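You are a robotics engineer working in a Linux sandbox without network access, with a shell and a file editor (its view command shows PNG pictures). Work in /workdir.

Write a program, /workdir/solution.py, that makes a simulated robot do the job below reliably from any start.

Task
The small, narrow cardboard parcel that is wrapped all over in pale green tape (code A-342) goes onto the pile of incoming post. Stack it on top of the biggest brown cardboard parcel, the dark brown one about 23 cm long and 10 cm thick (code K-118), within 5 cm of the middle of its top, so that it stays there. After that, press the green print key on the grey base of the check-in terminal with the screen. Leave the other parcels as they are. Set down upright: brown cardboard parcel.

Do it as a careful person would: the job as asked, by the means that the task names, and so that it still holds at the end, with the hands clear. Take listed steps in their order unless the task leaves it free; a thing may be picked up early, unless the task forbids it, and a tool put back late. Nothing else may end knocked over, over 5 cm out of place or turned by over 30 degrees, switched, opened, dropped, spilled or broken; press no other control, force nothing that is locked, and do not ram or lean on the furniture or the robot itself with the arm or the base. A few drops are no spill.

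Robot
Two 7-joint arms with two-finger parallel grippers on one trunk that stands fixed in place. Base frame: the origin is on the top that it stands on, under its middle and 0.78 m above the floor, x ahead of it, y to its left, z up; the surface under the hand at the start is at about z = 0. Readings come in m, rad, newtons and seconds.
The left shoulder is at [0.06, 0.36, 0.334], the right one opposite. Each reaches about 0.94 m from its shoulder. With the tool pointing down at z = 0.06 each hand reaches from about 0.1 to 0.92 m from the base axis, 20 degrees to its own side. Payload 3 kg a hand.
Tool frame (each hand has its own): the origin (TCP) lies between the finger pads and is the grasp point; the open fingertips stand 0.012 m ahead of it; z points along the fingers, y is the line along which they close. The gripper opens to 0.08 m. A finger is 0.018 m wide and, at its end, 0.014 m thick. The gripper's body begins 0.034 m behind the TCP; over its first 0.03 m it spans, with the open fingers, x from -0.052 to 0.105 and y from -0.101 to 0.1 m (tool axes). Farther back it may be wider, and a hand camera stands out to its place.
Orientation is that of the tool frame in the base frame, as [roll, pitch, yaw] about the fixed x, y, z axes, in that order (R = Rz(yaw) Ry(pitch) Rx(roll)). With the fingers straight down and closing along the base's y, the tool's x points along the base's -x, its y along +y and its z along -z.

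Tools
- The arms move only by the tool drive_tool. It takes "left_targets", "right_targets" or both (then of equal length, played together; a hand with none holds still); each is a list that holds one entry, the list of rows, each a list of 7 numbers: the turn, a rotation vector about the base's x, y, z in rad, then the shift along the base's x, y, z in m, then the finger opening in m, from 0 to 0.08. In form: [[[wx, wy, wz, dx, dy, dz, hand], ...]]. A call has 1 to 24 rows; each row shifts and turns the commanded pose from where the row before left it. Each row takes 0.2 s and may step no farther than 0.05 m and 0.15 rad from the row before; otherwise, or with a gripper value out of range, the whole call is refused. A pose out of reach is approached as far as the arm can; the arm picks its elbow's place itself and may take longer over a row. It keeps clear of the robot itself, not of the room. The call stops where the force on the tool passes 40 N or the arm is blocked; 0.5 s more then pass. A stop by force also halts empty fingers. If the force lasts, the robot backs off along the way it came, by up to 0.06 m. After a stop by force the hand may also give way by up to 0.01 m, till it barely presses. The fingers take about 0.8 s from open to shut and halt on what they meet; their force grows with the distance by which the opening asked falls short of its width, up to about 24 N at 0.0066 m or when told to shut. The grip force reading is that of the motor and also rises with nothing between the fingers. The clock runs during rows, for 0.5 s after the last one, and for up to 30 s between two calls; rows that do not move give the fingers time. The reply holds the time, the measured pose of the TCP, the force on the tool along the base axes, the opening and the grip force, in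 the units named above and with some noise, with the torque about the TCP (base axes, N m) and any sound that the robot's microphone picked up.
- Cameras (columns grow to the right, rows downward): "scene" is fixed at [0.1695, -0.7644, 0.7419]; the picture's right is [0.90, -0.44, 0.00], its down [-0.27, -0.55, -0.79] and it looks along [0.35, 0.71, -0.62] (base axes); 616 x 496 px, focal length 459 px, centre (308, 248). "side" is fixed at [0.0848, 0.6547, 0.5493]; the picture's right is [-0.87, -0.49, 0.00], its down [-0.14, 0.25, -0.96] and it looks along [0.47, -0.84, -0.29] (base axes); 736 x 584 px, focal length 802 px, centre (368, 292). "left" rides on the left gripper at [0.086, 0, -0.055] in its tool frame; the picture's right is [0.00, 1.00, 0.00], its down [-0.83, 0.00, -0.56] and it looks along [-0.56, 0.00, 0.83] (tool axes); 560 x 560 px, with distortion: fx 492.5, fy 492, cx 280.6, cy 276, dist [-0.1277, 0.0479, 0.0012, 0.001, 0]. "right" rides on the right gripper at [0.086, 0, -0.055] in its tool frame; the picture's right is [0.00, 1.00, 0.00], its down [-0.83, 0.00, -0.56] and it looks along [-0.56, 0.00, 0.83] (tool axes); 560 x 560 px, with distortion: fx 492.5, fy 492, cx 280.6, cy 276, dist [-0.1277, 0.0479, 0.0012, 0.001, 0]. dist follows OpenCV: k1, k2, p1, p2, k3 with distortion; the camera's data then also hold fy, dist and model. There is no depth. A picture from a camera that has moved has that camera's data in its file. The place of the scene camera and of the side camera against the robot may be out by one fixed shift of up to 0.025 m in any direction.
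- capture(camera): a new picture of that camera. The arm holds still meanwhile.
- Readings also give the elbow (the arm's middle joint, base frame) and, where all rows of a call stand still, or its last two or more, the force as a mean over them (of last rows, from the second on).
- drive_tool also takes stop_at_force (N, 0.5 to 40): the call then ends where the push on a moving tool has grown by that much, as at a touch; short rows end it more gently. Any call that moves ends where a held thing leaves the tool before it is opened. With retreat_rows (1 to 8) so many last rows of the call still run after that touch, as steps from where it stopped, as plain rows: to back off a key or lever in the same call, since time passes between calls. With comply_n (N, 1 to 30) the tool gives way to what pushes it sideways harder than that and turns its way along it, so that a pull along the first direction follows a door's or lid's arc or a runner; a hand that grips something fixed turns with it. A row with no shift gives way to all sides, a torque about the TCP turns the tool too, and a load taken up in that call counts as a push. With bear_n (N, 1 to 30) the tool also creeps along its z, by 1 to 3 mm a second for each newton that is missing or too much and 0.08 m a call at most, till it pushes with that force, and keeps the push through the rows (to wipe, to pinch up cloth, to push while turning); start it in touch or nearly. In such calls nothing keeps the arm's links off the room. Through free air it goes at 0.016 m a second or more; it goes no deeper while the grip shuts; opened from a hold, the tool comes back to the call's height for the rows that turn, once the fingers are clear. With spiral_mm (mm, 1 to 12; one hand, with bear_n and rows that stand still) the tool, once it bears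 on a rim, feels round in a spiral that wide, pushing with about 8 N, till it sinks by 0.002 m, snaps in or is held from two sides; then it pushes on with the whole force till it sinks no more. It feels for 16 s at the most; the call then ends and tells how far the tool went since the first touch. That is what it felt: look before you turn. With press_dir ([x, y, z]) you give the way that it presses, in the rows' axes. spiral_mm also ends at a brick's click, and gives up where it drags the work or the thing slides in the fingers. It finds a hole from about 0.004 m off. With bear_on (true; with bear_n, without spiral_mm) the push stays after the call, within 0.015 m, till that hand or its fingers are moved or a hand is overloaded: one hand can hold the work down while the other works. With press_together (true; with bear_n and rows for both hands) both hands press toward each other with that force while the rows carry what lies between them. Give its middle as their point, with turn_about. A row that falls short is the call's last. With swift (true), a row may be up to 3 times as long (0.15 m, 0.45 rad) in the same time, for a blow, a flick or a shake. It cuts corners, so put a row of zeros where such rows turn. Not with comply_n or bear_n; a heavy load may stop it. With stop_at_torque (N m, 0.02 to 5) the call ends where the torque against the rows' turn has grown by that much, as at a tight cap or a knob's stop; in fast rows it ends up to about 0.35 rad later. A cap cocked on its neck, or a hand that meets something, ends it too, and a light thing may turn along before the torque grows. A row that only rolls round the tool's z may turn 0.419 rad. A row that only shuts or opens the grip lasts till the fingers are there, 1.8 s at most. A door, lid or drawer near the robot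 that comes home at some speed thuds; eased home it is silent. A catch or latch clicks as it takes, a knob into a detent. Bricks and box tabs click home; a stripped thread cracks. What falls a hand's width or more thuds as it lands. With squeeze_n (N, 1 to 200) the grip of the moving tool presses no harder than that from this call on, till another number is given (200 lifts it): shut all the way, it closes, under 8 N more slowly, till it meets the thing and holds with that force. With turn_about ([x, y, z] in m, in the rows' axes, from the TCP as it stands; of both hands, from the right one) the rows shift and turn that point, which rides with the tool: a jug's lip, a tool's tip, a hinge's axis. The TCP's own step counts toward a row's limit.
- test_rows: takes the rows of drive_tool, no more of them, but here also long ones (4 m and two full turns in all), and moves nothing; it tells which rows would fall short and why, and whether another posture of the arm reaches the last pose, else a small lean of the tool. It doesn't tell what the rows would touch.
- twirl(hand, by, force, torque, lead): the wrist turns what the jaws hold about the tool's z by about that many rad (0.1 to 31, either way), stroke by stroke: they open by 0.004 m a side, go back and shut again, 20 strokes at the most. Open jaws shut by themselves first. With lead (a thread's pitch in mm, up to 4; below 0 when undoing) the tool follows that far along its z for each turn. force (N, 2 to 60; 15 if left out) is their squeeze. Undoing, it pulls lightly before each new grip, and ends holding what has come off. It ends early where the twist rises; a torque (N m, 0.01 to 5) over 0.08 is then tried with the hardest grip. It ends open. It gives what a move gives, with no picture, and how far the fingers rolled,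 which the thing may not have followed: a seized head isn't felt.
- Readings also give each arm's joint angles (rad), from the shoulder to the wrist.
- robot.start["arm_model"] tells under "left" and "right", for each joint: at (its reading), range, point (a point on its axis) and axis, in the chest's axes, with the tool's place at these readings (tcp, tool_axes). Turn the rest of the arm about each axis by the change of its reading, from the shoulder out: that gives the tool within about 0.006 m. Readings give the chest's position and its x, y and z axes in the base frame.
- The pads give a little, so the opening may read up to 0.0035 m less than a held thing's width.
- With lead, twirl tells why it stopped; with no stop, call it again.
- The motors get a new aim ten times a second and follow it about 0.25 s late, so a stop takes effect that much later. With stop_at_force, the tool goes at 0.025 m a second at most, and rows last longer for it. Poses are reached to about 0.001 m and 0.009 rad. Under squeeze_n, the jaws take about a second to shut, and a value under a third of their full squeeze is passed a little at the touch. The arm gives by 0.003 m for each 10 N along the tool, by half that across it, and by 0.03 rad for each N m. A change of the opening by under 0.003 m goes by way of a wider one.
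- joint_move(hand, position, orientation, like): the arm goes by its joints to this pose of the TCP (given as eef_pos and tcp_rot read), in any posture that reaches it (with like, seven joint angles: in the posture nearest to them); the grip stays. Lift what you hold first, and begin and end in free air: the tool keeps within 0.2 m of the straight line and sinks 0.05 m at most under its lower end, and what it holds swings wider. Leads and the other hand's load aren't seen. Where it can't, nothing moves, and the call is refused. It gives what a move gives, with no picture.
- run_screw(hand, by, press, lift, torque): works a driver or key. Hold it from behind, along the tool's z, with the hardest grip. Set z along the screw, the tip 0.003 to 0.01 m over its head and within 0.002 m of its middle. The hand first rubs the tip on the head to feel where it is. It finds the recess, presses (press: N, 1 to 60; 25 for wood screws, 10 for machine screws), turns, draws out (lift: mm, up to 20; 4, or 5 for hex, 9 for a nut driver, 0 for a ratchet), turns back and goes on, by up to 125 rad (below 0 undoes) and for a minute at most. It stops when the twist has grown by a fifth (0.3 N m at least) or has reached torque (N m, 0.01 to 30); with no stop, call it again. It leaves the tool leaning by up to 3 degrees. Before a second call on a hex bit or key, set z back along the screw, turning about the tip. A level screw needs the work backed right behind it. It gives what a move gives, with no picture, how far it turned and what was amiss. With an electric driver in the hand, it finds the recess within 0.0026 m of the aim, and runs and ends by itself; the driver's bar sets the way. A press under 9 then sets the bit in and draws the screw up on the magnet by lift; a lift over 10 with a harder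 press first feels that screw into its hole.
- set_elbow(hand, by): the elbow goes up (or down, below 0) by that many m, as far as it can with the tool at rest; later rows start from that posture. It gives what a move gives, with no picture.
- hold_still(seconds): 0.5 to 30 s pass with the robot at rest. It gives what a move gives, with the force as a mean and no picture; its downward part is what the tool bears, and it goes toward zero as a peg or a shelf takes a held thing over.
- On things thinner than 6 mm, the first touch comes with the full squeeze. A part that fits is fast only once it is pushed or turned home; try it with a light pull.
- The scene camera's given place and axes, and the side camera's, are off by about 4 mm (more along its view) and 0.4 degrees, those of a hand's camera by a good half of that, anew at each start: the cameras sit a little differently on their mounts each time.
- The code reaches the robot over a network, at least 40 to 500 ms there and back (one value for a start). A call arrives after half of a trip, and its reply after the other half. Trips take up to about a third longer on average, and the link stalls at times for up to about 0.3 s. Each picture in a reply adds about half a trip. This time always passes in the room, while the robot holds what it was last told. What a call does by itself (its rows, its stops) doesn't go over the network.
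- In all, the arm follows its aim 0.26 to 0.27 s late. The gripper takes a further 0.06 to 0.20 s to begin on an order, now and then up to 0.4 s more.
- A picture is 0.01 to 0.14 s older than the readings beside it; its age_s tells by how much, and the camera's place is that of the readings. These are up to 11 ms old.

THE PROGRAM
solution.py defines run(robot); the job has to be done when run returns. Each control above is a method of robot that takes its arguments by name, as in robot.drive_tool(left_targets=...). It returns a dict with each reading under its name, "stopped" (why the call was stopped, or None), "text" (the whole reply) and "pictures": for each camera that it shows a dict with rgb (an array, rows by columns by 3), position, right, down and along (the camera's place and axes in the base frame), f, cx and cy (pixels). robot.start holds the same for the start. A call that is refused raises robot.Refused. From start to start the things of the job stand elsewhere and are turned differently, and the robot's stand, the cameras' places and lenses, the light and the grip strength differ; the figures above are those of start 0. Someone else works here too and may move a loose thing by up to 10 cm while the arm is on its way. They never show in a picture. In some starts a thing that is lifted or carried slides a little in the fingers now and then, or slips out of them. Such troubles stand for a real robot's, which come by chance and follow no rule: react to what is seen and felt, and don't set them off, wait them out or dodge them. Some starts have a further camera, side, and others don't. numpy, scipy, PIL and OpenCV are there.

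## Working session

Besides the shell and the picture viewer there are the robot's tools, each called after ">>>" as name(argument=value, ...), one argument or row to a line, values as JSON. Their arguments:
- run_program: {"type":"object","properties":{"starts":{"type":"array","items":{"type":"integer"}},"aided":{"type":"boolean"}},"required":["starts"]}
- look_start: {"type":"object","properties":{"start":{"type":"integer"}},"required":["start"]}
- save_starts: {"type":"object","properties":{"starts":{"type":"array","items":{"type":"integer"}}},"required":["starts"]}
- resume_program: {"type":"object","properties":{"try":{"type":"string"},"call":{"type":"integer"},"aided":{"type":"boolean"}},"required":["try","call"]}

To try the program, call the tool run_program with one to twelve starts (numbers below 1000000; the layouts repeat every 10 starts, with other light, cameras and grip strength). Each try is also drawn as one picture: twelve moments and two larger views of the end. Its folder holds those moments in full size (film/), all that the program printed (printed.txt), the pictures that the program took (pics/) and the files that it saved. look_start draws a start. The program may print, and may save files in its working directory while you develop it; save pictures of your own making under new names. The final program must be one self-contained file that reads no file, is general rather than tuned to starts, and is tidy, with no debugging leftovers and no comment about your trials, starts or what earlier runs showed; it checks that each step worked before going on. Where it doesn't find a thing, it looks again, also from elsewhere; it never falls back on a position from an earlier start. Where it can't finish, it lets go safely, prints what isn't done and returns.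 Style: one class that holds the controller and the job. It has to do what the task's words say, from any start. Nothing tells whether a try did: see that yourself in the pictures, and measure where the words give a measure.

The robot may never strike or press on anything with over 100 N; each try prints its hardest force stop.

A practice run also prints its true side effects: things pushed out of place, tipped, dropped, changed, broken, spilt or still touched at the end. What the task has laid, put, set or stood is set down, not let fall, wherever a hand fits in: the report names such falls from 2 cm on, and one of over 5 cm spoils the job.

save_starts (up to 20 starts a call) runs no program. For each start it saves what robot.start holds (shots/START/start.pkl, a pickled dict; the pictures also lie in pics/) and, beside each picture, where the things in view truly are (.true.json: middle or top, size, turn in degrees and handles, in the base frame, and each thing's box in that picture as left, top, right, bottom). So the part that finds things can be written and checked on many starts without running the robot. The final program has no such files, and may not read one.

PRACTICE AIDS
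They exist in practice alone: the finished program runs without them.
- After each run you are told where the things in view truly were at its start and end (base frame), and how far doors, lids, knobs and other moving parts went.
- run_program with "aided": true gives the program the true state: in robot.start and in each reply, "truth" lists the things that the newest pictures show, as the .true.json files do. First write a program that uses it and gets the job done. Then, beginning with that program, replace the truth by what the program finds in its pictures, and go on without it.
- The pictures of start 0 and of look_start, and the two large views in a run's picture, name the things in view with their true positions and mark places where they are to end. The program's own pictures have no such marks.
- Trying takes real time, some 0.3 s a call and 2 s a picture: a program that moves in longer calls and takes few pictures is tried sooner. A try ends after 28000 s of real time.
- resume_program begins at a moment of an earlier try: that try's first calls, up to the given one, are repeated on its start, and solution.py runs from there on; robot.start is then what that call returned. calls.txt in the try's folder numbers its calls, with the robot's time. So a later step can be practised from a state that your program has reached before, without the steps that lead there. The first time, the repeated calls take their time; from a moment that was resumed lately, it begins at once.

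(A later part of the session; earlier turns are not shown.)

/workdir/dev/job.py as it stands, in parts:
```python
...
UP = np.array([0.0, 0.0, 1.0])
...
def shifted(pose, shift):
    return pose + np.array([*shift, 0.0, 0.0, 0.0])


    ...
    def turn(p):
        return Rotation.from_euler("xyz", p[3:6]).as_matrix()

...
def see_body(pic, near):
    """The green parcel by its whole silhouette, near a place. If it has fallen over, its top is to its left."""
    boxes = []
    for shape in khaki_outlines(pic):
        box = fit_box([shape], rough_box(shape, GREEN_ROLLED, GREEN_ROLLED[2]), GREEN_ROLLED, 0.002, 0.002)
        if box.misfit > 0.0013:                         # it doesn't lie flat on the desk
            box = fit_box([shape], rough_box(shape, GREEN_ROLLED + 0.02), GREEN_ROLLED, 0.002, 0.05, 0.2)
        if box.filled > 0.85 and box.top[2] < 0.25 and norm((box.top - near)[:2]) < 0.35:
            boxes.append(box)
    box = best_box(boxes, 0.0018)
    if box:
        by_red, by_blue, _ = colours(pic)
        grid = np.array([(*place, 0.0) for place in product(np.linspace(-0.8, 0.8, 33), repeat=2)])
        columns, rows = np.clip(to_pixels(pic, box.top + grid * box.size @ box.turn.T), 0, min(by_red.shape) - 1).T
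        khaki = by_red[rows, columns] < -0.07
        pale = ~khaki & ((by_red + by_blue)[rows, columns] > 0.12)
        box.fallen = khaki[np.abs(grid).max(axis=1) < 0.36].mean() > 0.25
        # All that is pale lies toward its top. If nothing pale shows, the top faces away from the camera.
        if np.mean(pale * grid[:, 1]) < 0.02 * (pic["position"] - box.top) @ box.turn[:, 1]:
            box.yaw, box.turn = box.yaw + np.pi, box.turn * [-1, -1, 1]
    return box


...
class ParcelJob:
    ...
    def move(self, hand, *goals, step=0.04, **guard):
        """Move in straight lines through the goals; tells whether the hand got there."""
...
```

```bash
cd /workdir; sed -n 420,1000p dev/job.py
```

```text
        self.now = self.robot.drive_tool(**{hand + "_targets": [rows]}, **options)

    def move(self, hand, *goals, step=0.04, **guard):
        """Move in straight lines through the goals; tells whether the hand got there."""
        poses = self.path(hand, goals, step, 0.11)
        for first in range(0, len(poses), 20):
            stretch = poses[first:first + 20]
            self.drive(hand, self.rows(hand, stretch), **guard)
            self.aim[hand] = end = stretch[-1]
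            point, turn = self.measured(hand)
            if self.now["stopped"] or norm(point - end[:3]) > 0.008 or (turn * attitude(end).inv()).magnitude() > 0.05:
                self.aim_at_rest(hand, end[3])
                return False
        return True

    def feel(self, hand, goal, force, step=0.005):
        """Move slowly toward the goal; tells whether the hand met something on the way."""
        self.move(hand, goal, step=step, stop_at_force=force)
        return "force" in (self.now["stopped"] or "")

    def reaches(self, hand, *goals):
        rows = self.rows(hand, self.path(hand, goals, 1.0, 0.8))
        try:
            return "every row is in reach" in self.robot.test_rows(**{hand + "_targets": [rows]})["text"]
        except self.robot.Refused:
            return False

    def route(self, hand, goal):
        """The way to a pose through free air: by the hand's gate, if it is far and one end is low."""
        here = self.aim[hand]
        far = norm((goal - here)[:3]) > 0.18 or abs(goal[3] - here[3]) > 0.9
        if far and min(here[2], goal[2]) < 0.36:
            return [pose_at(GATE[hand], (here[3] + goal[3]) / 2, 0.0), goal]
        return [goal]

    def travel(self, hand, goal):
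        """Go to a pose through free air. If the arm meets something, it goes back the way it came."""
        for stop in self.route(hand, goal):
            came_from = self.aim[hand]
            if not self.move(hand, stop):
                if self.now["stopped"]:
                    self.move(hand, came_from, step=0.02)
                return False
        return True

    def park(self, hand):
        """Take the hand out of the other one's way."""
        for _ in range(3):
            if norm((self.aim[hand] - PARK[hand])[:3]) < 0.03 or self.travel(hand, PARK[hand]):
                return
        raise RuntimeError(f"the {hand} hand can't get out of the way")

    def set_fingers(self, hand, opening):
        self.opening[hand] = opening
        self.drive(hand, [[0.0] * 6 + [opening]])
        if self.now["stopped"]:
            self.aim_at_rest(hand, self.aim[hand][3])

    def holds(self, hand):
        return self.opening[hand] == SHUT and 0.05 < self.now[hand + "_gripper_width"] < 0.078

    def withdraw(self, hand):
        """Open the fingers and draw them back, clear of what stood between them."""
        if not self.holds(hand):
            self.move(hand, backed_off(self.aim[hand], 0.04), step=0.015)
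        if self.opening[hand] != OPEN:
            self.set_fingers(hand, OPEN)
        self.move(hand, backed_off(self.aim[hand], 0.06), step=0.015)
        self.move(hand, backed_off(self.aim[hand], 0.06, 0.03))

    # ---- looking

    def look(self, hand):
        return self.robot.capture(camera=hand)["pictures"][hand]

    def look_around(self, *hands):
        """Pictures from one lookout after another."""
        for hand in hands:
            self.park(OTHER[hand])
            for lookout in LOOKOUTS[hand]:
                self.travel(hand, lookout)
                yield self.look(hand)

    def view_pile(self, top):
        """Two pictures of the pile from above, side by side."""
        pics = []
        for side in (0.055, -0.055):
            self.travel("left", pose_at(top + [-0.16, side, 0.26], 0.0, -0.2))
            pics.append(self.look("left"))
        return pics

    def measure_brown(self, pics, hidden=None):
        """The brown parcel from two pictures, whose rays give its height too."""
        boxes = [box for box in (see_brown(pic, hidden, self.brown) for pic in pics) if box]
        if len(boxes) < 2:
            return None
        return best_box([fit_box([box.shapes[0] for box in boxes], boxes[0], BROWN, 0.003)], 0.008)

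    def find_brown(self):
        for pic in self.look_around("left"):
            rough = see_brown(pic)
            brown = rough and self.measure_brown(self.view_pile(rough.top))
            if brown:
                return brown
        raise RuntimeError("the big brown parcel isn't to be seen")

    def find_green(self, hand=None):
        """The green parcel, seen by the hand that was at work on it or else from the lookouts."""
        parcel = hand and see_green(self.look(hand), self.last_place)
        if parcel:
            return parcel
        for pic in self.look_around("right", "left"):
            parcel = see_green(pic, self.last_place)
            if parcel:
                self.desk = bare_desk(pic, parcel)
                return parcel
        raise RuntimeError("the green parcel isn't to be seen")

    # ---- picking up

    def grasp_pose(self, parcel, grasp):
        """The pose in which the fingers stand astride the parcel, square to its sides."""
        turn = parcel.turn if is_aslant(parcel) else Rotation.from_euler("z", parcel.yaw).as_matrix()
        if np.cos(parcel.yaw - grasp.heading) < 0:
            turn = turn * [-1, -1, 1]
        point = parcel.top + turn @ [grasp.offset, self.side_aim[grasp.hand], -grasp.depth]
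        return pose_of(point, Rotation.from_matrix(turn) * attitude(pose_at(point, 0.0, grasp.lean)), grasp.heading)

    def grasps(self, parcel):
        """All ways to grasp the parcel, best first. Those that aren't direct serve only to shift it."""
        found = []
        for hand, flip, lean, offset in product(OTHER, (0, np.pi), LEANS, OFFSETS):
            heading, strain = wrist_turn(hand, parcel.top, parcel.yaw + flip)
            direct = hand == "left" and offset == 0 and abs(lean) < (0.1 if parcel.fallen else 0.4)
            depth = 0.012 if direct and parcel.fallen else 0.026 - 0.026 * abs(lean)
            grasp = SimpleNamespace(hand=hand, heading=heading, flip=flip, lean=lean, offset=offset, depth=depth,
                                    hang=GREEN[2] - depth, direct=direct)
            pose = self.grasp_pose(parcel, grasp)
            failures = sum(norm((pose - failed) * [20, 20, 0, 1, 2, 0]) < 0.45 for failed in self.failed_grasps)
            grasp.cost = (3 * (not direct) + 3 * abs(lean) + 40 * abs(offset) + 0.3 * strain
                          + 14 * crowding(self.desk, pose) + 2.5 * failures)
            found.append(grasp)
        return sorted(found, key=lambda grasp: grasp.cost)

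    def choose_grasp(self, parcel):
        """The best grasp that the arm reaches, with a little to spare."""
        for grasp in self.grasps(parcel):
            self.park(OTHER[grasp.hand])
            pose = self.grasp_pose(parcel, grasp)
            way = self.route(grasp.hand, backed_off(pose, *HOVER))
            spare = [shifted(pose, 0.007 * level(angle)) for angle in np.arange(4) * np.pi / 2]
            if self.reaches(grasp.hand, *way, backed_off(pose, *NEAR), pose, *spare, shifted(pose, 0.06 * UP)):
                return grasp
        return None

    def pushes(self, parcel):
        """Ways to push the parcel along its length with shut fingers at its end, best first."""
        found = []
        for hand, end, side, lean in product(OTHER, (0, np.pi), (np.pi / 2, -np.pi / 2), LEANS):
            way = level(parcel.yaw + end)
            heading, strain = wrist_turn(hand, parcel.top, parcel.yaw + side)
            start = pose_at(parcel.top - (GREEN[0] / 2 + 0.03) * way - (0.024 - 0.03 * abs(lean)) * UP, heading, lean)
            finish = shifted(start, (PUSH + 0.015) * way)
            front = parcel.top - GREEN[2] * UP + (GREEN[0] / 2 + PUSH) * way
            if clutter(self.desk, front + np.outer([-0.03, 0, 0.03], np.cross(UP, way))) < 0.6:
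                cost = 100 * norm(front - SHARED_SPOT) + 3 * abs(lean) + 0.3 * strain + 14 * crowding(self.desk, start)
                found.append(SimpleNamespace(hand=hand, start=start, end=finish, cost=cost))
        return sorted(found, key=lambda push: push.cost)

    def push_clear(self, parcel):
        """Push the parcel a little way out of a corner where no hand can grasp it."""
        for push in self.pushes(parcel):
            hand, above = push.hand, backed_off(push.start, 0.06)
            self.park(OTHER[hand])
            if self.reaches(hand, *self.route(hand, backed_off(above, 0.06)), above, push.start, push.end):
                if not self.travel(hand, backed_off(above, 0.06)):
                    continue
                self.set_fingers(hand, SHUT)
                if self.move(hand, above) and not self.feel(hand, push.start, 4.0):
                    self.feel(hand, push.end, 6.0)
                    self.move(hand, shifted(self.aim[hand], 0.1 * (push.start - push.end)[:3]))
                self.withdraw(hand)
                return
        raise RuntimeError("no hand can get at the green parcel where it stands")

    def close_in(self, parcel, grasp):
        """Bring the hand right over the parcel, looking twice. Gives the parcel as last seen, or None."""
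        hand = grasp.hand
        for stand_off, tolerance in ((HOVER, 0.015), (NEAR, 0.008)):
            came_from, pose = self.aim[hand], self.grasp_pose(parcel, grasp)
            seen = self.travel(hand, backed_off(pose, *stand_off)) and see_green(self.look(hand), parcel.top, parcel)
            if not seen or seen.fallen != parcel.fallen or apart(seen, parcel) > tolerance:
                if not seen or stand_off == NEAR:
                    self.failed_grasps.append(pose)
                if stand_off == NEAR:
                    self.travel(hand, came_from)
                return None
            parcel = seen
        return parcel

    def pick(self, parcel, grasp):
        """Grasp the parcel. Tells whether it is held; if not, the hand is clear of it."""
        parcel = self.close_in(parcel, grasp)
        if not parcel:
            return False
        hand, pose = grasp.hand, self.grasp_pose(parcel, grasp)
        touched = self.move(hand, backed_off(pose, 0.055)) and self.feel(hand, pose, 5.0)
        if norm((self.aim[hand] - pose)[:3]) < 0.008:
            self.set_fingers(hand, SHUT)
            if self.holds(hand):
                return True
        elif touched and abs(self.aim[hand][2] - FINGERTIP - parcel.top[2]) < 0.008:
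            # A fingertip came down on the parcel's edge: aim to one side next, then to the other.
            self.side_aim[hand] = -0.004 if self.side_aim[hand] > 0 else 0.004
        self.failed_grasps.append(pose)
        self.withdraw(hand)
        return False

    # ---- setting down

    def set_down(self, hand, height):
        """Lower the parcel till it bears, with the TCP at about this height, and let go; else keep it."""
        here = self.aim[hand]
        self.last_place = here[:3]
        if self.holds(hand):
            bears = self.feel(hand, shifted(here, (height - 0.035 - here[2]) * UP), 6.0, step=0.003)
            if self.holds(hand) and not bears:
                self.move(hand, here, step=0.02)
                return
        self.withdraw(hand)

    def free_spot(self):
        """The barest place on the desk near the spot that both hands reach well."""
        patch = np.array([radius * level(hour * np.pi / 6) for radius in (0.03, 0.06, 0.085) for hour in range(12)])
        spots = [SHARED_SPOT + [x, y, 0.0] for x, y in product(np.linspace(-0.06, 0.06, 7), repeat=2)]
        return min(spots, key=lambda spot: norm(spot - SHARED_SPOT) + clutter(self.desk, spot + patch))

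    def put_on_desk(self, grasp, roll=False):
        """Carry the parcel to a free place where it is easy to grasp. Roll it there, if it lies on its side."""
        hand, here = grasp.hand, self.aim[grasp.hand]
        heading = ROLL_HEADING + grasp.flip if roll else grasp.heading
        low = pose_at(self.free_spot() + grasp.offset * level(heading) + (grasp.hang + 0.025) * UP, heading, grasp.lean)
        way = [shifted(low, max(here[2] - grasp.hang, 0.0) * UP), low]
        if roll:
            way.append(pose_at(low[:3], heading, 0.0, ROLL * np.cos(grasp.flip)))
        self.park(OTHER[hand])
        if self.move(hand, shifted(here, 0.025 * UP), step=0.01):
            self.move(hand, *way, step=0.02)
        self.set_down(hand, grasp.hang)
        if self.holds(hand):
            raise RuntimeError("the green parcel can't be set down on the desk")

    def watch_brown(self, grasp):
        """Look with the right hand whether the brown parcel is still under the held one."""
        held = SimpleNamespace(top=self.aim["left"][:3] + (GREEN[2] - grasp.hang + 0.01) * UP,
                               turn=Rotation.from_euler("z", self.aim["left"][3]).as_matrix())
        self.travel("right", pose_at(self.brown.top + [-0.13, -0.37, 0.24], 1.2, 0.1))
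        seen = see_brown(self.look("right"), box_corners(held, GREEN + 0.02), self.brown)
        moved = seen is not None and norm((seen.top - self.brown.top)[:2]) > 0.025
        if moved:
            self.brown = seen
        return moved

    def put_on_pile(self, grasp):
        """Carry the parcel over the brown one and set it down."""
        def over():
            # A wrist that leans ahead is turned aside, away from what stands behind the pile.
            heading = wrap(self.brown.yaw, np.pi) - (np.pi / 2 if grasp.lean < 0 else 0.0)
            return pose_at(self.brown.top + (grasp.hang + 0.035) * UP, heading, grasp.lean)

        here = self.aim["left"]
        way = [shifted(here, 0.04 * UP)]
        if norm((over() - here)[:3]) > 0.15:
            way = [shifted(here, 0.08 * UP), pose_at([*GATE["left"][:2], over()[2] + 0.01], here[3], here[4])]
        arrived = self.move("left", way[0], step=0.02) and self.move("left", *way[1:], over(), step=0.03)
        for _ in range(4):
            if not (arrived and self.holds("left") and self.watch_brown(grasp)):
                break
            arrived = self.move("left", over(), step=0.03)
        if arrived or not self.holds("left"):
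            self.set_down("left", self.brown.top[2] + grasp.hang)
        if self.holds("left"):
            self.put_on_desk(grasp)
            self.brown = self.find_brown()

    def look_at_stack(self):
        """The green parcel as seen on the pile, or None; the brown one is measured anew."""
        pics = self.view_pile(self.brown.top)
        boxes = [box for box in map(see_cap, pics) if box]
        if not boxes:
            return None
        parcel = fit_box([box.shapes[0] for box in boxes], boxes[0], GREEN_CAP, 0.0015)
        self.brown = self.measure_brown(pics, box_corners(parcel, GREEN + 0.01)) or self.brown
        return parcel

    def is_stacked(self, parcel, within):
        gap = parcel.top - GREEN[2] * UP - self.brown.top
        return not parcel.fallen and norm(gap[:2]) < within and abs(gap[2]) < 0.03

    def shift(self, parcel):
        """Take the parcel to the pile, or first to a better place. Gives the hand that went to grasp it."""
        self.last_place = parcel.top
        grasp = self.choose_grasp(parcel)
        if not grasp:
            self.push_clear(parcel)
            return None
        if self.pick(parcel, grasp):
            if grasp.direct and not parcel.fallen:
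                self.put_on_pile(grasp)
            else:
                self.put_on_desk(grasp, roll=grasp.direct)
        return grasp.hand

    # ---- the key

    def find_key(self):
        """The middle of the print key's top, from views that come ever nearer."""
        for pic in self.look_around("right"):
            for first in key_sightings(pic):
                sightings, point = [first], first.point
                for view in ([-0.10, -0.05, 0.28], [-0.04, -0.05, 0.13], [-0.04, 0.04, 0.13]):
                    self.travel("right", pose_at(point + view, 0.0, 0.0))
                    options = [(*crossing(sightings + [s]), s) for s in key_sightings(self.look("right"))]
                    point, miss, sighting = min(options, key=lambda option: option[1], default=(None, 1.0, None))
                    if miss > 0.012 or norm(sighting.point - point) > 0.06:
                        break
                    sightings.append(sighting)
                else:
                    return point
        raise RuntimeError("the green print key isn't to be seen")

    def press_key(self):
        for _ in range(3):
            key = self.find_key()
            self.set_fingers("right", SHUT)
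            over = pose_at(key + (FINGERTIP + 0.025) * UP, 0.0, 0.0)
            clicked = False
            if self.move("right", shifted(over, 0.02 * UP), over, step=0.02):
                self.drive("right", [[0.0] * 6 + [SHUT]] * 18, bear_n=5.0)
                clicked = "click" in self.now["text"]
                self.aim_at_rest("right", 0.0)
            self.move("right", shifted(over, 0.02 * UP), shifted(over, [-0.04, 0.0, 0.14]), step=0.025)
            self.set_fingers("right", OPEN)
            if clicked:
                return
        raise RuntimeError("the print key didn't click")

    # ---- the whole

    def work(self):
        """Look, and do what is due: stack the parcel, then press the key, then see that the stack has held."""
        self.brown = self.find_brown()
        hand = None
        for _ in range(30):
            parcel = self.find_green(hand)
            if parcel.top[2] > self.brown.top[2]:
                parcel = self.look_at_stack() or parcel
            self.stacked = self.is_stacked(parcel, 0.045 if self.pressed else 0.03)
            if not self.stacked:
                self.pressed = False
                hand = self.shift(parcel)
            elif not self.pressed:
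                self.press_key()
                self.pressed = True
                self.park("right")
                hand = "left"
            else:
                return
        raise RuntimeError("too many tries")

    def let_go(self):
        """Lower what a hand still holds till it bears, and take both hands out of the way."""
        for hand in filter(self.holds, OTHER):
            self.feel(hand, shifted(self.aim[hand], (0.02 - self.aim[hand][2]) * UP), 6.0)
            self.withdraw(hand)
        for hand in sorted(OTHER, key=lambda hand: self.aim[hand][2]):
            self.travel(hand, PARK[hand])

    def run(self):
        try:
            self.work()
            print("Done: the green parcel stands on the brown one and the print key was pressed.")
        except (RuntimeError, self.robot.Refused) as trouble:
            steps = {"stacking the green parcel": self.stacked, "pressing the print key": self.pressed}
            left_over = [step for step, done in steps.items() if not done] or ["the last check"]
            print(f"Not done: {' and '.join(left_over)} ({trouble}).")
            with suppress(self.robot.Refused):
                self.let_go()


def run(robot):
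    ParcelJob(robot).run()
```

```bash
cd /workdir; cat dev/mk.sh; echo ----; cat dev/wrap.py; echo ----; cat dev/drop.py; echo ----; cat dev/sum.sh; echo ----; cat dev/sum2.sh; ls runs | tail -30; ls runs/018_start63
```

```text
#!/bin/bash
cd /workdir; cat dev/job.py dev/wrap.py "$@" > solution.py; python3 -c "import solution"
----


# ======================= development wrapper =======================
import pickle as _pk, sys as _sys, traceback as _tb
_LOG=[]
def L(*a): _LOG.append(' '.join(str(x) for x in a))
def _f(v,n=3): return '('+' '.join(('%.'+str(n)+'f')%x for x in v)+')'
def _caller():
    f=_sys._getframe(2); names=[]
    while f and len(names)<3:
        n=f.f_code.co_name
        if n not in('move','travel','drive','feel','look','<genexpr>','<listcomp>'): names.append(n)
        f=f.f_back
    return names[0]
_T={}
def _truth(r):
    for t in r.get('truth') or []:
        k=None
        if t['name']=='cardboard parcel' and abs(t['size'][0]-.067)<.002: k='g'
        if t['name']=='cardboard parcel' and t['size'][1]>.2: k='b'
        if t['name']=='print key': k='k'
        if k:
            o=_T.get(k); t.setdefault('yaw',0); t.setdefault('tilt',0)
            if not o or norm(np.subtract(t['centre'],o['centre']))>.004 or abs(t['yaw']-o['yaw'])>2 or abs(t['tilt']-o['tilt'])>2: L('  TRUE',k,t['centre'],t['yaw'],t['tilt'])
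            _T[k]=t
def _err(b,k):
    if b is None: return 'NONE'
    s='%s %.0f misfit %.1f fill %.2f%s%s'%(_f(b.top),np.degrees(b.yaw),b.misfit*1e3,b.filled,' FALLEN'*bool(b.fallen),' ASLANT %.0f'%np.degrees(np.arccos(b.turn[2,2])) if is_aslant(b) else '')
    if k in _T:
        t=_T[k]; h=np.radians(t['yaw']+90); h=b.yaw if t['tilt']>10 else h; d=b.top-t['centre']-b.turn[:,2]*(.0355 if k=='g' else .042)
        s+=' ERR along %.1f lat %.1f z %.1f yaw %.1f'%(1e3*d@level(h),1e3*d@level(h+np.pi/2),1e3*d[2],np.degrees(wrap(b.yaw-h,np.pi)))
    return s
_sg,_sb=see_green,see_brown
def see_green(*a,**k):
    b=_sg(*a,**k); L('  see_green',_err(b,'g')); return b
def see_brown(*a,**k):
    b=_sb(*a,**k); L('  see_brown',_err(b,'b')); return b
class Dev(ParcelJob):
    shots=[]; ntest=0
    def drive(s,hand,rows,**o):
        ParcelJob.drive(s,hand,rows,**o); n=s.now
        heard=[l for l in n['text'].split('\n') if 'heard' in l]
        L('%5.1f'%n['time_s'],_caller(),hand[0],len(rows),_f(n[hand+'_eef_pos']),'w %.4f'%n[hand+'_gripper_width'],'F',_f(n[hand+'_wrist_force'],1),'T',_f(n[hand+'_ft_torque'],2),'q',_f(n[hand+'_joint angles'],1),*heard,('STOP '+n['stopped'][:110]) if n['stopped'] else '')
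    def move(s,hand,*g,**k):
        ok=ParcelJob.move(s,hand,*g,**k)
        if not ok: L('  SHORT of',_f(g[-1]),'at',_f(s.aim[hand]), '' if s.now['stopped'] else [l[:200] for l in s.now['text'].split('\n') if 'short' in l])
        return ok
    def look(s,hand):
        r=s.robot.capture(camera=hand); tag=_caller(); L('  look',hand[0],tag,'#%d'%len(s.shots)); _truth(r)
        s.shots.append((tag,hand,r['pictures'][hand],r.get('truth'),{k:v for k,v in s.now.items() if k not in('pictures','truth','text','arm_model')}))
        return r['pictures'][hand]
    def reaches(s,*a): s.ntest+=1; return super().reaches(*a)
    def choose_grasp(s,p):
        s.ntest=0; g=super().choose_grasp(p); L('  GRASP',{k:(round(float(v),2) if not isinstance(v,str) else v) for k,v in vars(g).items() if k not in('depth','hang','flip')} if g else None,'tests',s.ntest); return g
    def measure_brown(s,*a,**k):
        b=super().measure_brown(*a,**k); L('  measure_brown',_err(b,'b')); return b
    def look_at_stack(s):
        b=super().look_at_stack(); L('  look_at_stack',_err(b,'g')); return b
    def find_key(s):
        k=super().find_key(); L('  key',_f(k),'ERR '+_f(1e3*(k-_T['k']['centre']-UP*.005),1) if 'k' in _T else ''); return k
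def run(robot):
    _LOG.clear(); _T.clear(); Dev.shots=[]; _truth(robot.start)
    try: Dev(robot).run()
    except Exception: L(_tb.format_exc()); print(_tb.format_exc()[-400:])
    finally:
        open('log.txt','w').write('\n'.join(_LOG)+'\n'); _pk.dump(Dev.shots,open('shots.pkl','wb'))
----

# experiment: let the parcel go somewhere along the carry, to practise the recovery
DROPS,LO,HI=3,0.2,0.95
class Dev2(Dev):
    def work(s):
        s.left=DROPS; s.rng=np.random.default_rng(int(abs(s.now['left_eef_pos'][0]*1e4)+s.robot.start['pictures']['left']['rgb'].sum()%1000)); Dev1.work(s)
    def move(s,hand,*g,**k):
        if _sys._getframe(1).f_code.co_name=='put_on_pile' and len(g)==2 and s.left and s.holds(hand):
            s.left-=1
            poses=s.path(hand,g,k['step'],.11); d=np.cumsum([norm((b-a)[:3]) for a,b in zip([s.aim[hand],*poses],poses)])
            n=int(np.searchsorted(d,d[-1]*s.rng.uniform(LO,HI)))+1; poses=poses[:n+2]
            if len(poses)>20: Dev1.move(s,hand,*poses[:-15],step=.05); poses=poses[-15:]
            if not s.holds(hand): return False
            rows=s.rows(hand,poses)
            for r in rows[-4:]: r[6]=0.08
            s.drive(hand,rows); s.aim_at_rest(hand,poses[-1][3]); s.set_fingers(hand,SHUT); L('  DROP at',_f(poses[-3]))
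            return False
        return Dev1.move(s,hand,*g,**k)
Dev1=Dev; Dev=Dev2
----
#!/bin/bash
# short digest of the logs of one batch
cd /workdir; for d in runs/$1_*; do echo "== $d $(tail -1 $d/printed.txt | cut -c1-150)"; grep -E "TRUE [gb]|GRASP|SHORT|STOP|NONE|heard|Error|key \(" $d/log.txt | grep -v -E "^ *[0-9.]+ (set_down|press_key).*(click|as much as)|SHORT of \([0-9. -]{12}0.2[45]" | sed -E "s/'(hand|heading|lean|offset|direct|cost)': //g; s/ F \(.*q \([^)]*\)//; s/stopped in row//; s/the force on the tool changed by as much as was asked/force/; s/; the commanded.*//" | cut -c1-${2:-150}; done
----
#!/bin/bash
cd /workdir; for d in runs/$1_*; do echo "== $d $(tail -1 $d/printed.txt | cut -c1-150 | sed 's/Done: the.*/ok/')"; grep -E "TRUE [gb]|GRASP|DROP|STOP|NONE|FALLEN|ASLANT|Error|SHORT" $d/log.txt | grep -v -E "^ *[0-9.]+ (set_down|press_key).*(click|as much as)|SHORT of \([0-9. -]{12}0.(2[45]|0[0-3])|TRUE g \[0.6[0-9]*, [0-9.]+, 0.3" | sed -E "s/'(hand|heading|lean|offset|direct|cost)': //g; s/ F \(.*q \([^)]*\)//; s/stopped in row//; s/the force on the tool changed by as much as was asked/force/; s/; the commanded.*//; s/misfit //; s/ fill [0-9.]+//; s/ERR along/E/; s/ lat / /; s/ z / /; s/ yaw .*//;s/ tests.*//" | uniq -c | sed -E 's/^ +1 +/ /; s/^ +/ /' | cut -c1-${2:-130}; done
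014_start6
015_start10
015_start11
015_start12
015_start13
015_start14
015_start15
015_start16
015_start17
015_start18
015_start19
016_start20
016_start21
016_start28
016_start30
016_start31
016_start38
016_start40
016_start41
016_start48
016_start50
016_start51
016_start58
017_start6
018_start62
018_start63
018_start64
018_start65
018_start66
018_start69
calls.txt
film
film.png
log.txt
pics
printed.txt
shots.pkl
solution.py
```

View /workdir/start0/pics/000_scene.png

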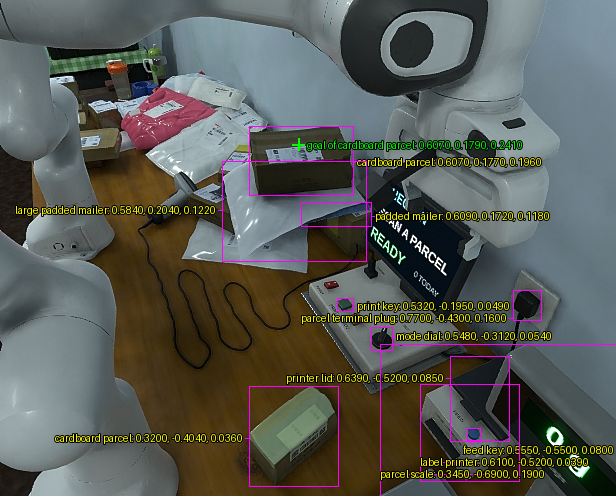

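```bash
cd /workdir; for s in 62 65 69; do echo "=== $s"; grep -n -B4 -A2 -E "STOP.*(40|passed|blocked)" runs/018_start$s/log.txt | sed -E "s/ T \([^)]*\)//" | cut -c1-230 | head -40; done
```

```text
=== 62
89- 98.5 pick l 1 (0.463 0.005 0.108) w 0.0798 F (-0.4 -0.1 0.4) q (0.4 0.4 0.3 2.3 -0.2 0.6 -2.4) 
90-101.5 pick l 12 (0.463 0.006 0.053) w 0.0798 F (0.2 -0.9 -0.5) q (0.5 0.5 0.2 2.2 -0.3 0.4 -2.4) 
91-103.0 set_fingers l 1 (0.463 0.007 0.052) w 0.0718 F (0.1 0.3 0.0) q (0.5 0.5 0.2 2.2 -0.3 0.4 -2.4) 
92-104.2 put_on_desk l 3 (0.463 0.007 0.078) w 0.0718 F (0.2 0.7 -2.8) q (0.4 0.4 0.3 2.3 -0.2 0.5 -2.4) 
93:105.7 put_on_desk l 20 (0.432 -0.029 0.074) w 0.0800 F (-0.7 1.6 -3.0) q (0.6 0.4 0.2 2.2 -0.2 0.6 -2.2) STOP stopped in row 5 (left hand): the force on the tool passed its limit at 55 N (the readings are from after the 
94-  SHORT of (0.320 -0.240 0.084 -3.500 0.000 0.900) at (0.432 -0.029 0.074 -3.217 0.018 -0.056) 
95-106.9 withdraw l 3 (0.431 -0.032 0.113) w 0.0800 F (0.6 0.4 -2.9) q (0.6 0.4 0.3 2.2 -0.2 0.6 -2.3) 
=== 65
68- 71.1 pick l 1 (0.443 -0.030 0.114) w 0.0801 F (0.5 0.1 -0.2) q (0.2 0.4 0.6 2.2 -0.4 0.6 1.7) 
69- 74.2 pick l 12 (0.442 -0.030 0.059) w 0.0801 F (0.1 0.4 0.6) q (0.3 0.5 0.5 2.2 -0.5 0.5 1.7) 
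70- 76.1 set_fingers l 1 (0.442 -0.030 0.059) w 0.0671 F (-0.8 0.7 -0.2) q (0.3 0.5 0.5 2.2 -0.5 0.5 1.7) 
71- 77.3 put_on_desk l 3 (0.442 -0.031 0.083) w 0.0671 F (-0.3 -0.3 -1.6) q (0.2 0.5 0.5 2.2 -0.5 0.5 1.7) 
72: 79.9 put_on_desk l 20 (0.422 -0.043 0.079) w 0.0748 F (-1.3 5.4 -2.2) q (0.2 0.5 0.6 2.2 -0.6 0.7 1.3) STOP stopped in row 8 (left hand): the force on the tool passed its limit at 41 N (the readings are from after the 
73-  SHORT of (0.320 -0.240 0.084 -3.500 0.000 0.900) at (0.422 -0.043 0.079 0.068 -0.023 0.065) 
74- 81.2 set_down l 19 (0.420 -0.042 0.076) w 0.0741 F (-1.6 4.4 -1.9) q (0.2 0.5 0.6 2.2 -0.6 0.7 1.3) STOP stopped in row 3 (left hand): the force on the tool changed by as much as was asked; the commanded pose now li
=== 69
86-121.3 pick l 1 (0.532 0.024 0.133) w 0.0803 F (-0.4 0.0 1.0) q (0.2 0.4 0.3 2.2 0.8 0.4 1.4) 
87-124.6 pick l 12 (0.530 -0.003 0.084) w 0.0803 F (0.8 0.4 -0.4) q (0.3 0.5 0.4 2.2 0.9 0.3 1.4) 
88-127.1 set_fingers l 1 (0.530 -0.003 0.084) w 0.0672 F (0.5 0.2 -1.0) q (0.3 0.5 0.4 2.2 0.9 0.3 1.4) 
89-128.7 put_on_desk l 3 (0.529 -0.003 0.108) w 0.0672 F (0.1 0.7 -2.0) q (0.3 0.5 0.4 2.2 0.8 0.4 1.5) 
90:132.9 put_on_desk l 20 (0.465 -0.066 0.110) w 0.0739 F (0.1 0.9 -0.5) q (0.5 0.6 0.3 1.8 0.0 1.1 0.8) STOP stopped in row 17 (left hand): the force on the tool passed its limit at 40 N (the readings are from after the
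91-  SHORT of (0.320 -0.240 0.084 -3.500 0.000 0.900) at (0.465 -0.066 0.110 0.130 -0.361 0.089) 
92-134.3 set_down l 20 (0.465 -0.066 0.110) w 0.0739 F (0.7 -0.2 -2.1) q (0.5 0.6 0.3 1.8 0.0 1.1 0.8) STOP stopped in row 2 (left hand): the force on the tool changed by as much as was asked; the commanded pose now li
--
198-  see_green (0.457 -0.074 0.179) 320 misfit 1.7 fill 0.93 FALLEN ASLANT 88 ERR along 75.5 lat 239.8 z 141.1 yaw 0.0
199-279.6 park r 13 (0.330 -0.779 0.550) w 0.0802 F (0.2 -0.4 0.6) q (-0.1 -0.2 -0.8 1.7 -0.2 1.6 -2.2) 
200-  GRASP {'hand': 'right', 'heading': -0.71, 'lean': 0.3, 'offset': 0.0, 'direct': 0.0, 'cost': 7.16} tests 4
201-284.4 close_in r 11 (0.398 -0.357 0.463) w 0.0802 F (-0.7 -0.2 0.2) q (-0.2 -0.7 0.1 2.4 0.1 1.5 -0.4) 
202:288.6 close_in r 15 (0.539 -0.149 0.269) w 0.0802 F (-0.4 -0.4 0.2) q (-0.2 0.6 0.4 1.7 0.6 1.8 0.7) STOP stopped in row 15 (right hand): the force on the tool passed its limit at 40 N (the readings are from after th
203-  SHORT of (0.549 -0.140 0.256 -0.632 -1.230 -0.010) at (0.539 -0.149 0.269 -0.559 -1.155 0.006) 
204-292.8 close_in r 16 (0.398 -0.360 0.460) w 0.0802 F (0.0 0.1 -0.4) q (-0.2 -0.7 0.1 2.4 0.1 1.5 -0.4) 
```

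```bash
cd /workdir; cat dev/fp.py; grep -h "set_down l" runs/01[56]_*/log.txt | grep STOP | sed -E 's/ q \(.*//' | head -30
```

```text
# false positives of the silhouette fit over all saved pictures
import sys; sys.path.insert(0,'dev')
from data import *; from job import *; from multiprocessing import Pool
def one(d):
    out=[]
    for s in load(d):
        g=s['g']; pic=s['pic']
        if s['tag'] in('find_key',): continue
        b=see_body(pic,np.array([.45,.05,0])) if s['tag'] in('view_pile','look_around','watch_brown') else None
        if b and (not g or norm(b.top[:2]-g['centre'][:2])>.05): out.append(('FP',s['run'],s['i'],s['tag'],b.top.round(2).tolist(),round(b.misfit*1e3,1),round(b.filled,2)))
        if g and s['tag']!='watch_brown':
            b=see_body(pic,np.array(g['centre']))
            if b and norm(b.top[:2]-g['centre'][:2])<.05:
                t=g.get('tilt',0)
                if b.fallen!=(t>45) or (is_aslant(b) and abs(wrap(t,90))<5): out.append(('WRONG',s['run'],s['i'],s['tag'],t,bool(b.fallen),round(np.degrees(np.arccos(b.turn[2,2]))),round(b.misfit*1e3,1),round(b.top[2],3)))
                else: out.append(('ok',))
                if 80<t<100: out.append(('side',s['run'],s['i'],round(np.degrees(wrap(b.yaw)))))
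    return out
ds=[d for p in sys.argv[1:] for d in sorted(glob.glob(p))]
res=sum(Pool(2).map(one,ds),[])
print(sum(r[0]=='ok' for r in res),'ok')
for r in res:
    if r[0]!='ok': print(*r)
 87.5 set_down l 20 (0.602 0.177 0.285) w 0.0670 F (0.8 -0.2 -0.4) T (0.03 0.07 0.02)
110.3 set_down l 20 (0.604 0.224 0.284) w 0.0670 F (0.2 -0.2 -0.1) T (0.10 0.11 0.02)
 55.7 set_down l 20 (0.605 0.227 0.284) w 0.0671 F (0.4 -0.6 -0.9) T (0.04 0.03 -0.02)
 47.9 set_down l 20 (0.608 0.231 0.286) w 0.0672 F (-0.2 -0.2 -0.3) T (0.10 0.07 0.06)
 54.2 set_down l 20 (0.601 0.222 0.284) w 0.0667 F (0.5 -0.9 0.5) T (0.04 0.07 0.05)
 54.6 set_down l 20 (0.600 0.226 0.286) w 0.0671 F (0.0 -1.3 -1.2) T (0.01 0.05 0.01)
 43.3 set_down l 20 (0.608 0.224 0.285) w 0.0672 F (-0.2 0.3 -1.7) T (0.02 0.04 0.00)
 57.9 set_down l 20 (0.602 0.225 0.293) w 0.0669 F (-0.3 0.1 -0.9) T (0.05 0.03 0.02)
 55.2 set_down l 20 (0.601 0.275 0.286) w 0.0670 F (-0.3 -1.2 -0.4) T (0.05 0.08 0.04)
 47.0 set_down l 20 (0.605 0.220 0.285) w 0.0669 F (0.0 -0.1 -0.5) T (0.07 0.11 0.04)
 43.6 set_down l 19 (0.303 -0.194 0.054) w 0.0668 F (0.2 -0.6 -2.6) T (0.13 0.04 0.00)
 72.4 set_down l 20 (0.602 0.223 0.286) w 0.0670 F (-0.4 -0.4 -1.2) T (0.07 0.06 0.04)
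 69.0 set_down l 19 (0.308 -0.191 0.053) w 0.0672 F (0.4 -0.7 -2.0) T (0.10 0.01 0.04)
101.4 set_down l 20 (0.606 0.278 0.284) w 0.0669 F (-0.6 0.3 -0.7) T (0.00 0.04 0.00)
 84.4 set_down l 20 (0.607 0.178 0.282) w 0.0671 F (1.1 0.6 0.3) T (0.07 0.02 0.00)
 62.7 set_down l 19 (0.329 -0.264 0.046) w 0.0668 F (0.8 -0.4 -2.3) T (-0.03 -0.03 0.00)
 93.8 set_down l 20 (0.601 0.225 0.284) w 0.0670 F (0.1 0.0 -0.1) T (0.09 0.09 0.01)
 71.5 set_down l 19 (0.308 -0.192 0.045) w 0.0671 F (0.6 -0.4 -1.8) T (0.04 -0.02 -0.01)
109.2 set_down l 20 (0.604 0.275 0.284) w 0.0669 F (-0.5 -1.8 -0.5) T (0.11 0.08 0.03)
 62.5 set_down l 20 (0.602 0.177 0.285) w 0.0668 F (0.3 0.0 -0.5) T (0.04 0.07 0.00)
 47.3 set_down l 19 (0.301 -0.194 0.045) w 0.0668 F (0.4 0.5 -2.0) T (0.12 0.00 0.02)
 78.4 set_down l 20 (0.605 0.225 0.285) w 0.0668 F (0.5 -1.1 0.2) T (0.07 0.12 0.07)
 43.9 set_down l 20 (0.605 0.276 0.284) w 0.0670 F (0.3 1.2 -2.0) T (0.04 0.00 0.02)
171.2 set_down l 20 (0.603 0.176 0.293) w 0.0667 F (0.5 0.0 -1.5) T (0.09 0.15 0.04)
 38.4 set_down l 19 (0.301 -0.194 0.053) w 0.0666 F (0.4 0.0 -2.2) T (0.06 0.06 0.01)
 66.7 set_down l 20 (0.603 0.224 0.285) w 0.0669 F (-0.8 0.1 -0.7) T (0.06 0.04 -0.03)
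 63.0 set_down l 20 (0.605 0.274 0.284) w 0.0669 F (0.2 -0.4 -1.3) T (0.02 0.07 0.00)
```

```bash
cd /workdir; cp dev/job.py dev/job_v3.py
python3 - <<'E'
import re
s=open('dev/job.py').read()
s=s.replace("""        if box.filled > 0.85 and box.top[2] < 0.25 and norm((box.top - near)[:2]) < 0.35:
""","""        if box.filled > 0.85 and box.top[2] < 0.25 and box.turn[2, 2] > 0.7 and norm((box.top - near)[:2]) < 5:
""")
open('dev/job_t.py','w').write(s)
E
sed 's/from job import/from job_t import/' dev/fp.py > dev/fp_t.py; time python3 dev/fp_t.py 'runs/01[5-8]_*' | grep -v "^side" | head -60
```

```text
343 ok
WRONG 016_start50 15 find_green 0 False 19 1.5 0.064
WRONG 018_start62 15 find_green 90 True 25 1.1 0.084
WRONG 018_start62 16 close_in 90 True 18 1.6 0.093
WRONG 018_start62 17 close_in 90 True 28 0.6 0.095
WRONG 018_start63 13 find_green 0 False 21 1.7 0.067
WRONG 018_start64 10 close_in 3 False 12 1.1 0.076
WRONG 018_start65 34 find_green 0 False 7 1.7 0.065
real	2m35.003s
user	4m18.161s
sys	0m15.246s
```

```bash
cd /workdir; python3 - <<'E'
s=open('dev/job.py').read()
def rep(a,b):
    global s
    assert s.count(a)==1,a
    s=s.replace(a,b)
rep("""        if box.filled > 0.85 and box.top[2] < 0.25 and norm((box.top - near)[:2]) < 0.35:
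""","""        if box.filled > 0.85 and box.top[2] < 0.25 and box.turn[2, 2] > 0.7 and norm((box.top - near)[:2]) < 0.55:
""")
rep("""        way = [shifted(low, max(here[2] - grasp.hang, 0.0) * UP), low]
""","""        lifted = shifted(here, 0.05 * UP)
        way = [np.array([*low[:2], *lifted[2:]]), low]  # the hand turns only once it is over the free place
""")
rep("""        if self.move(hand, shifted(here, 0.025 * UP), step=0.01):
""","""        if self.move(hand, lifted, step=0.01):
""")
rep("""(height - 0.035 - here[2]) * UP), 6.0, step=0.003)""","""(height - 0.035 - here[2]) * UP), 4.5, step=0.003)""")
open('dev/job.py','w').write(s)
E
dev/mk.sh; rm -f dev/job_t.py dev/fp_t.py
```

```text
(no output)
```

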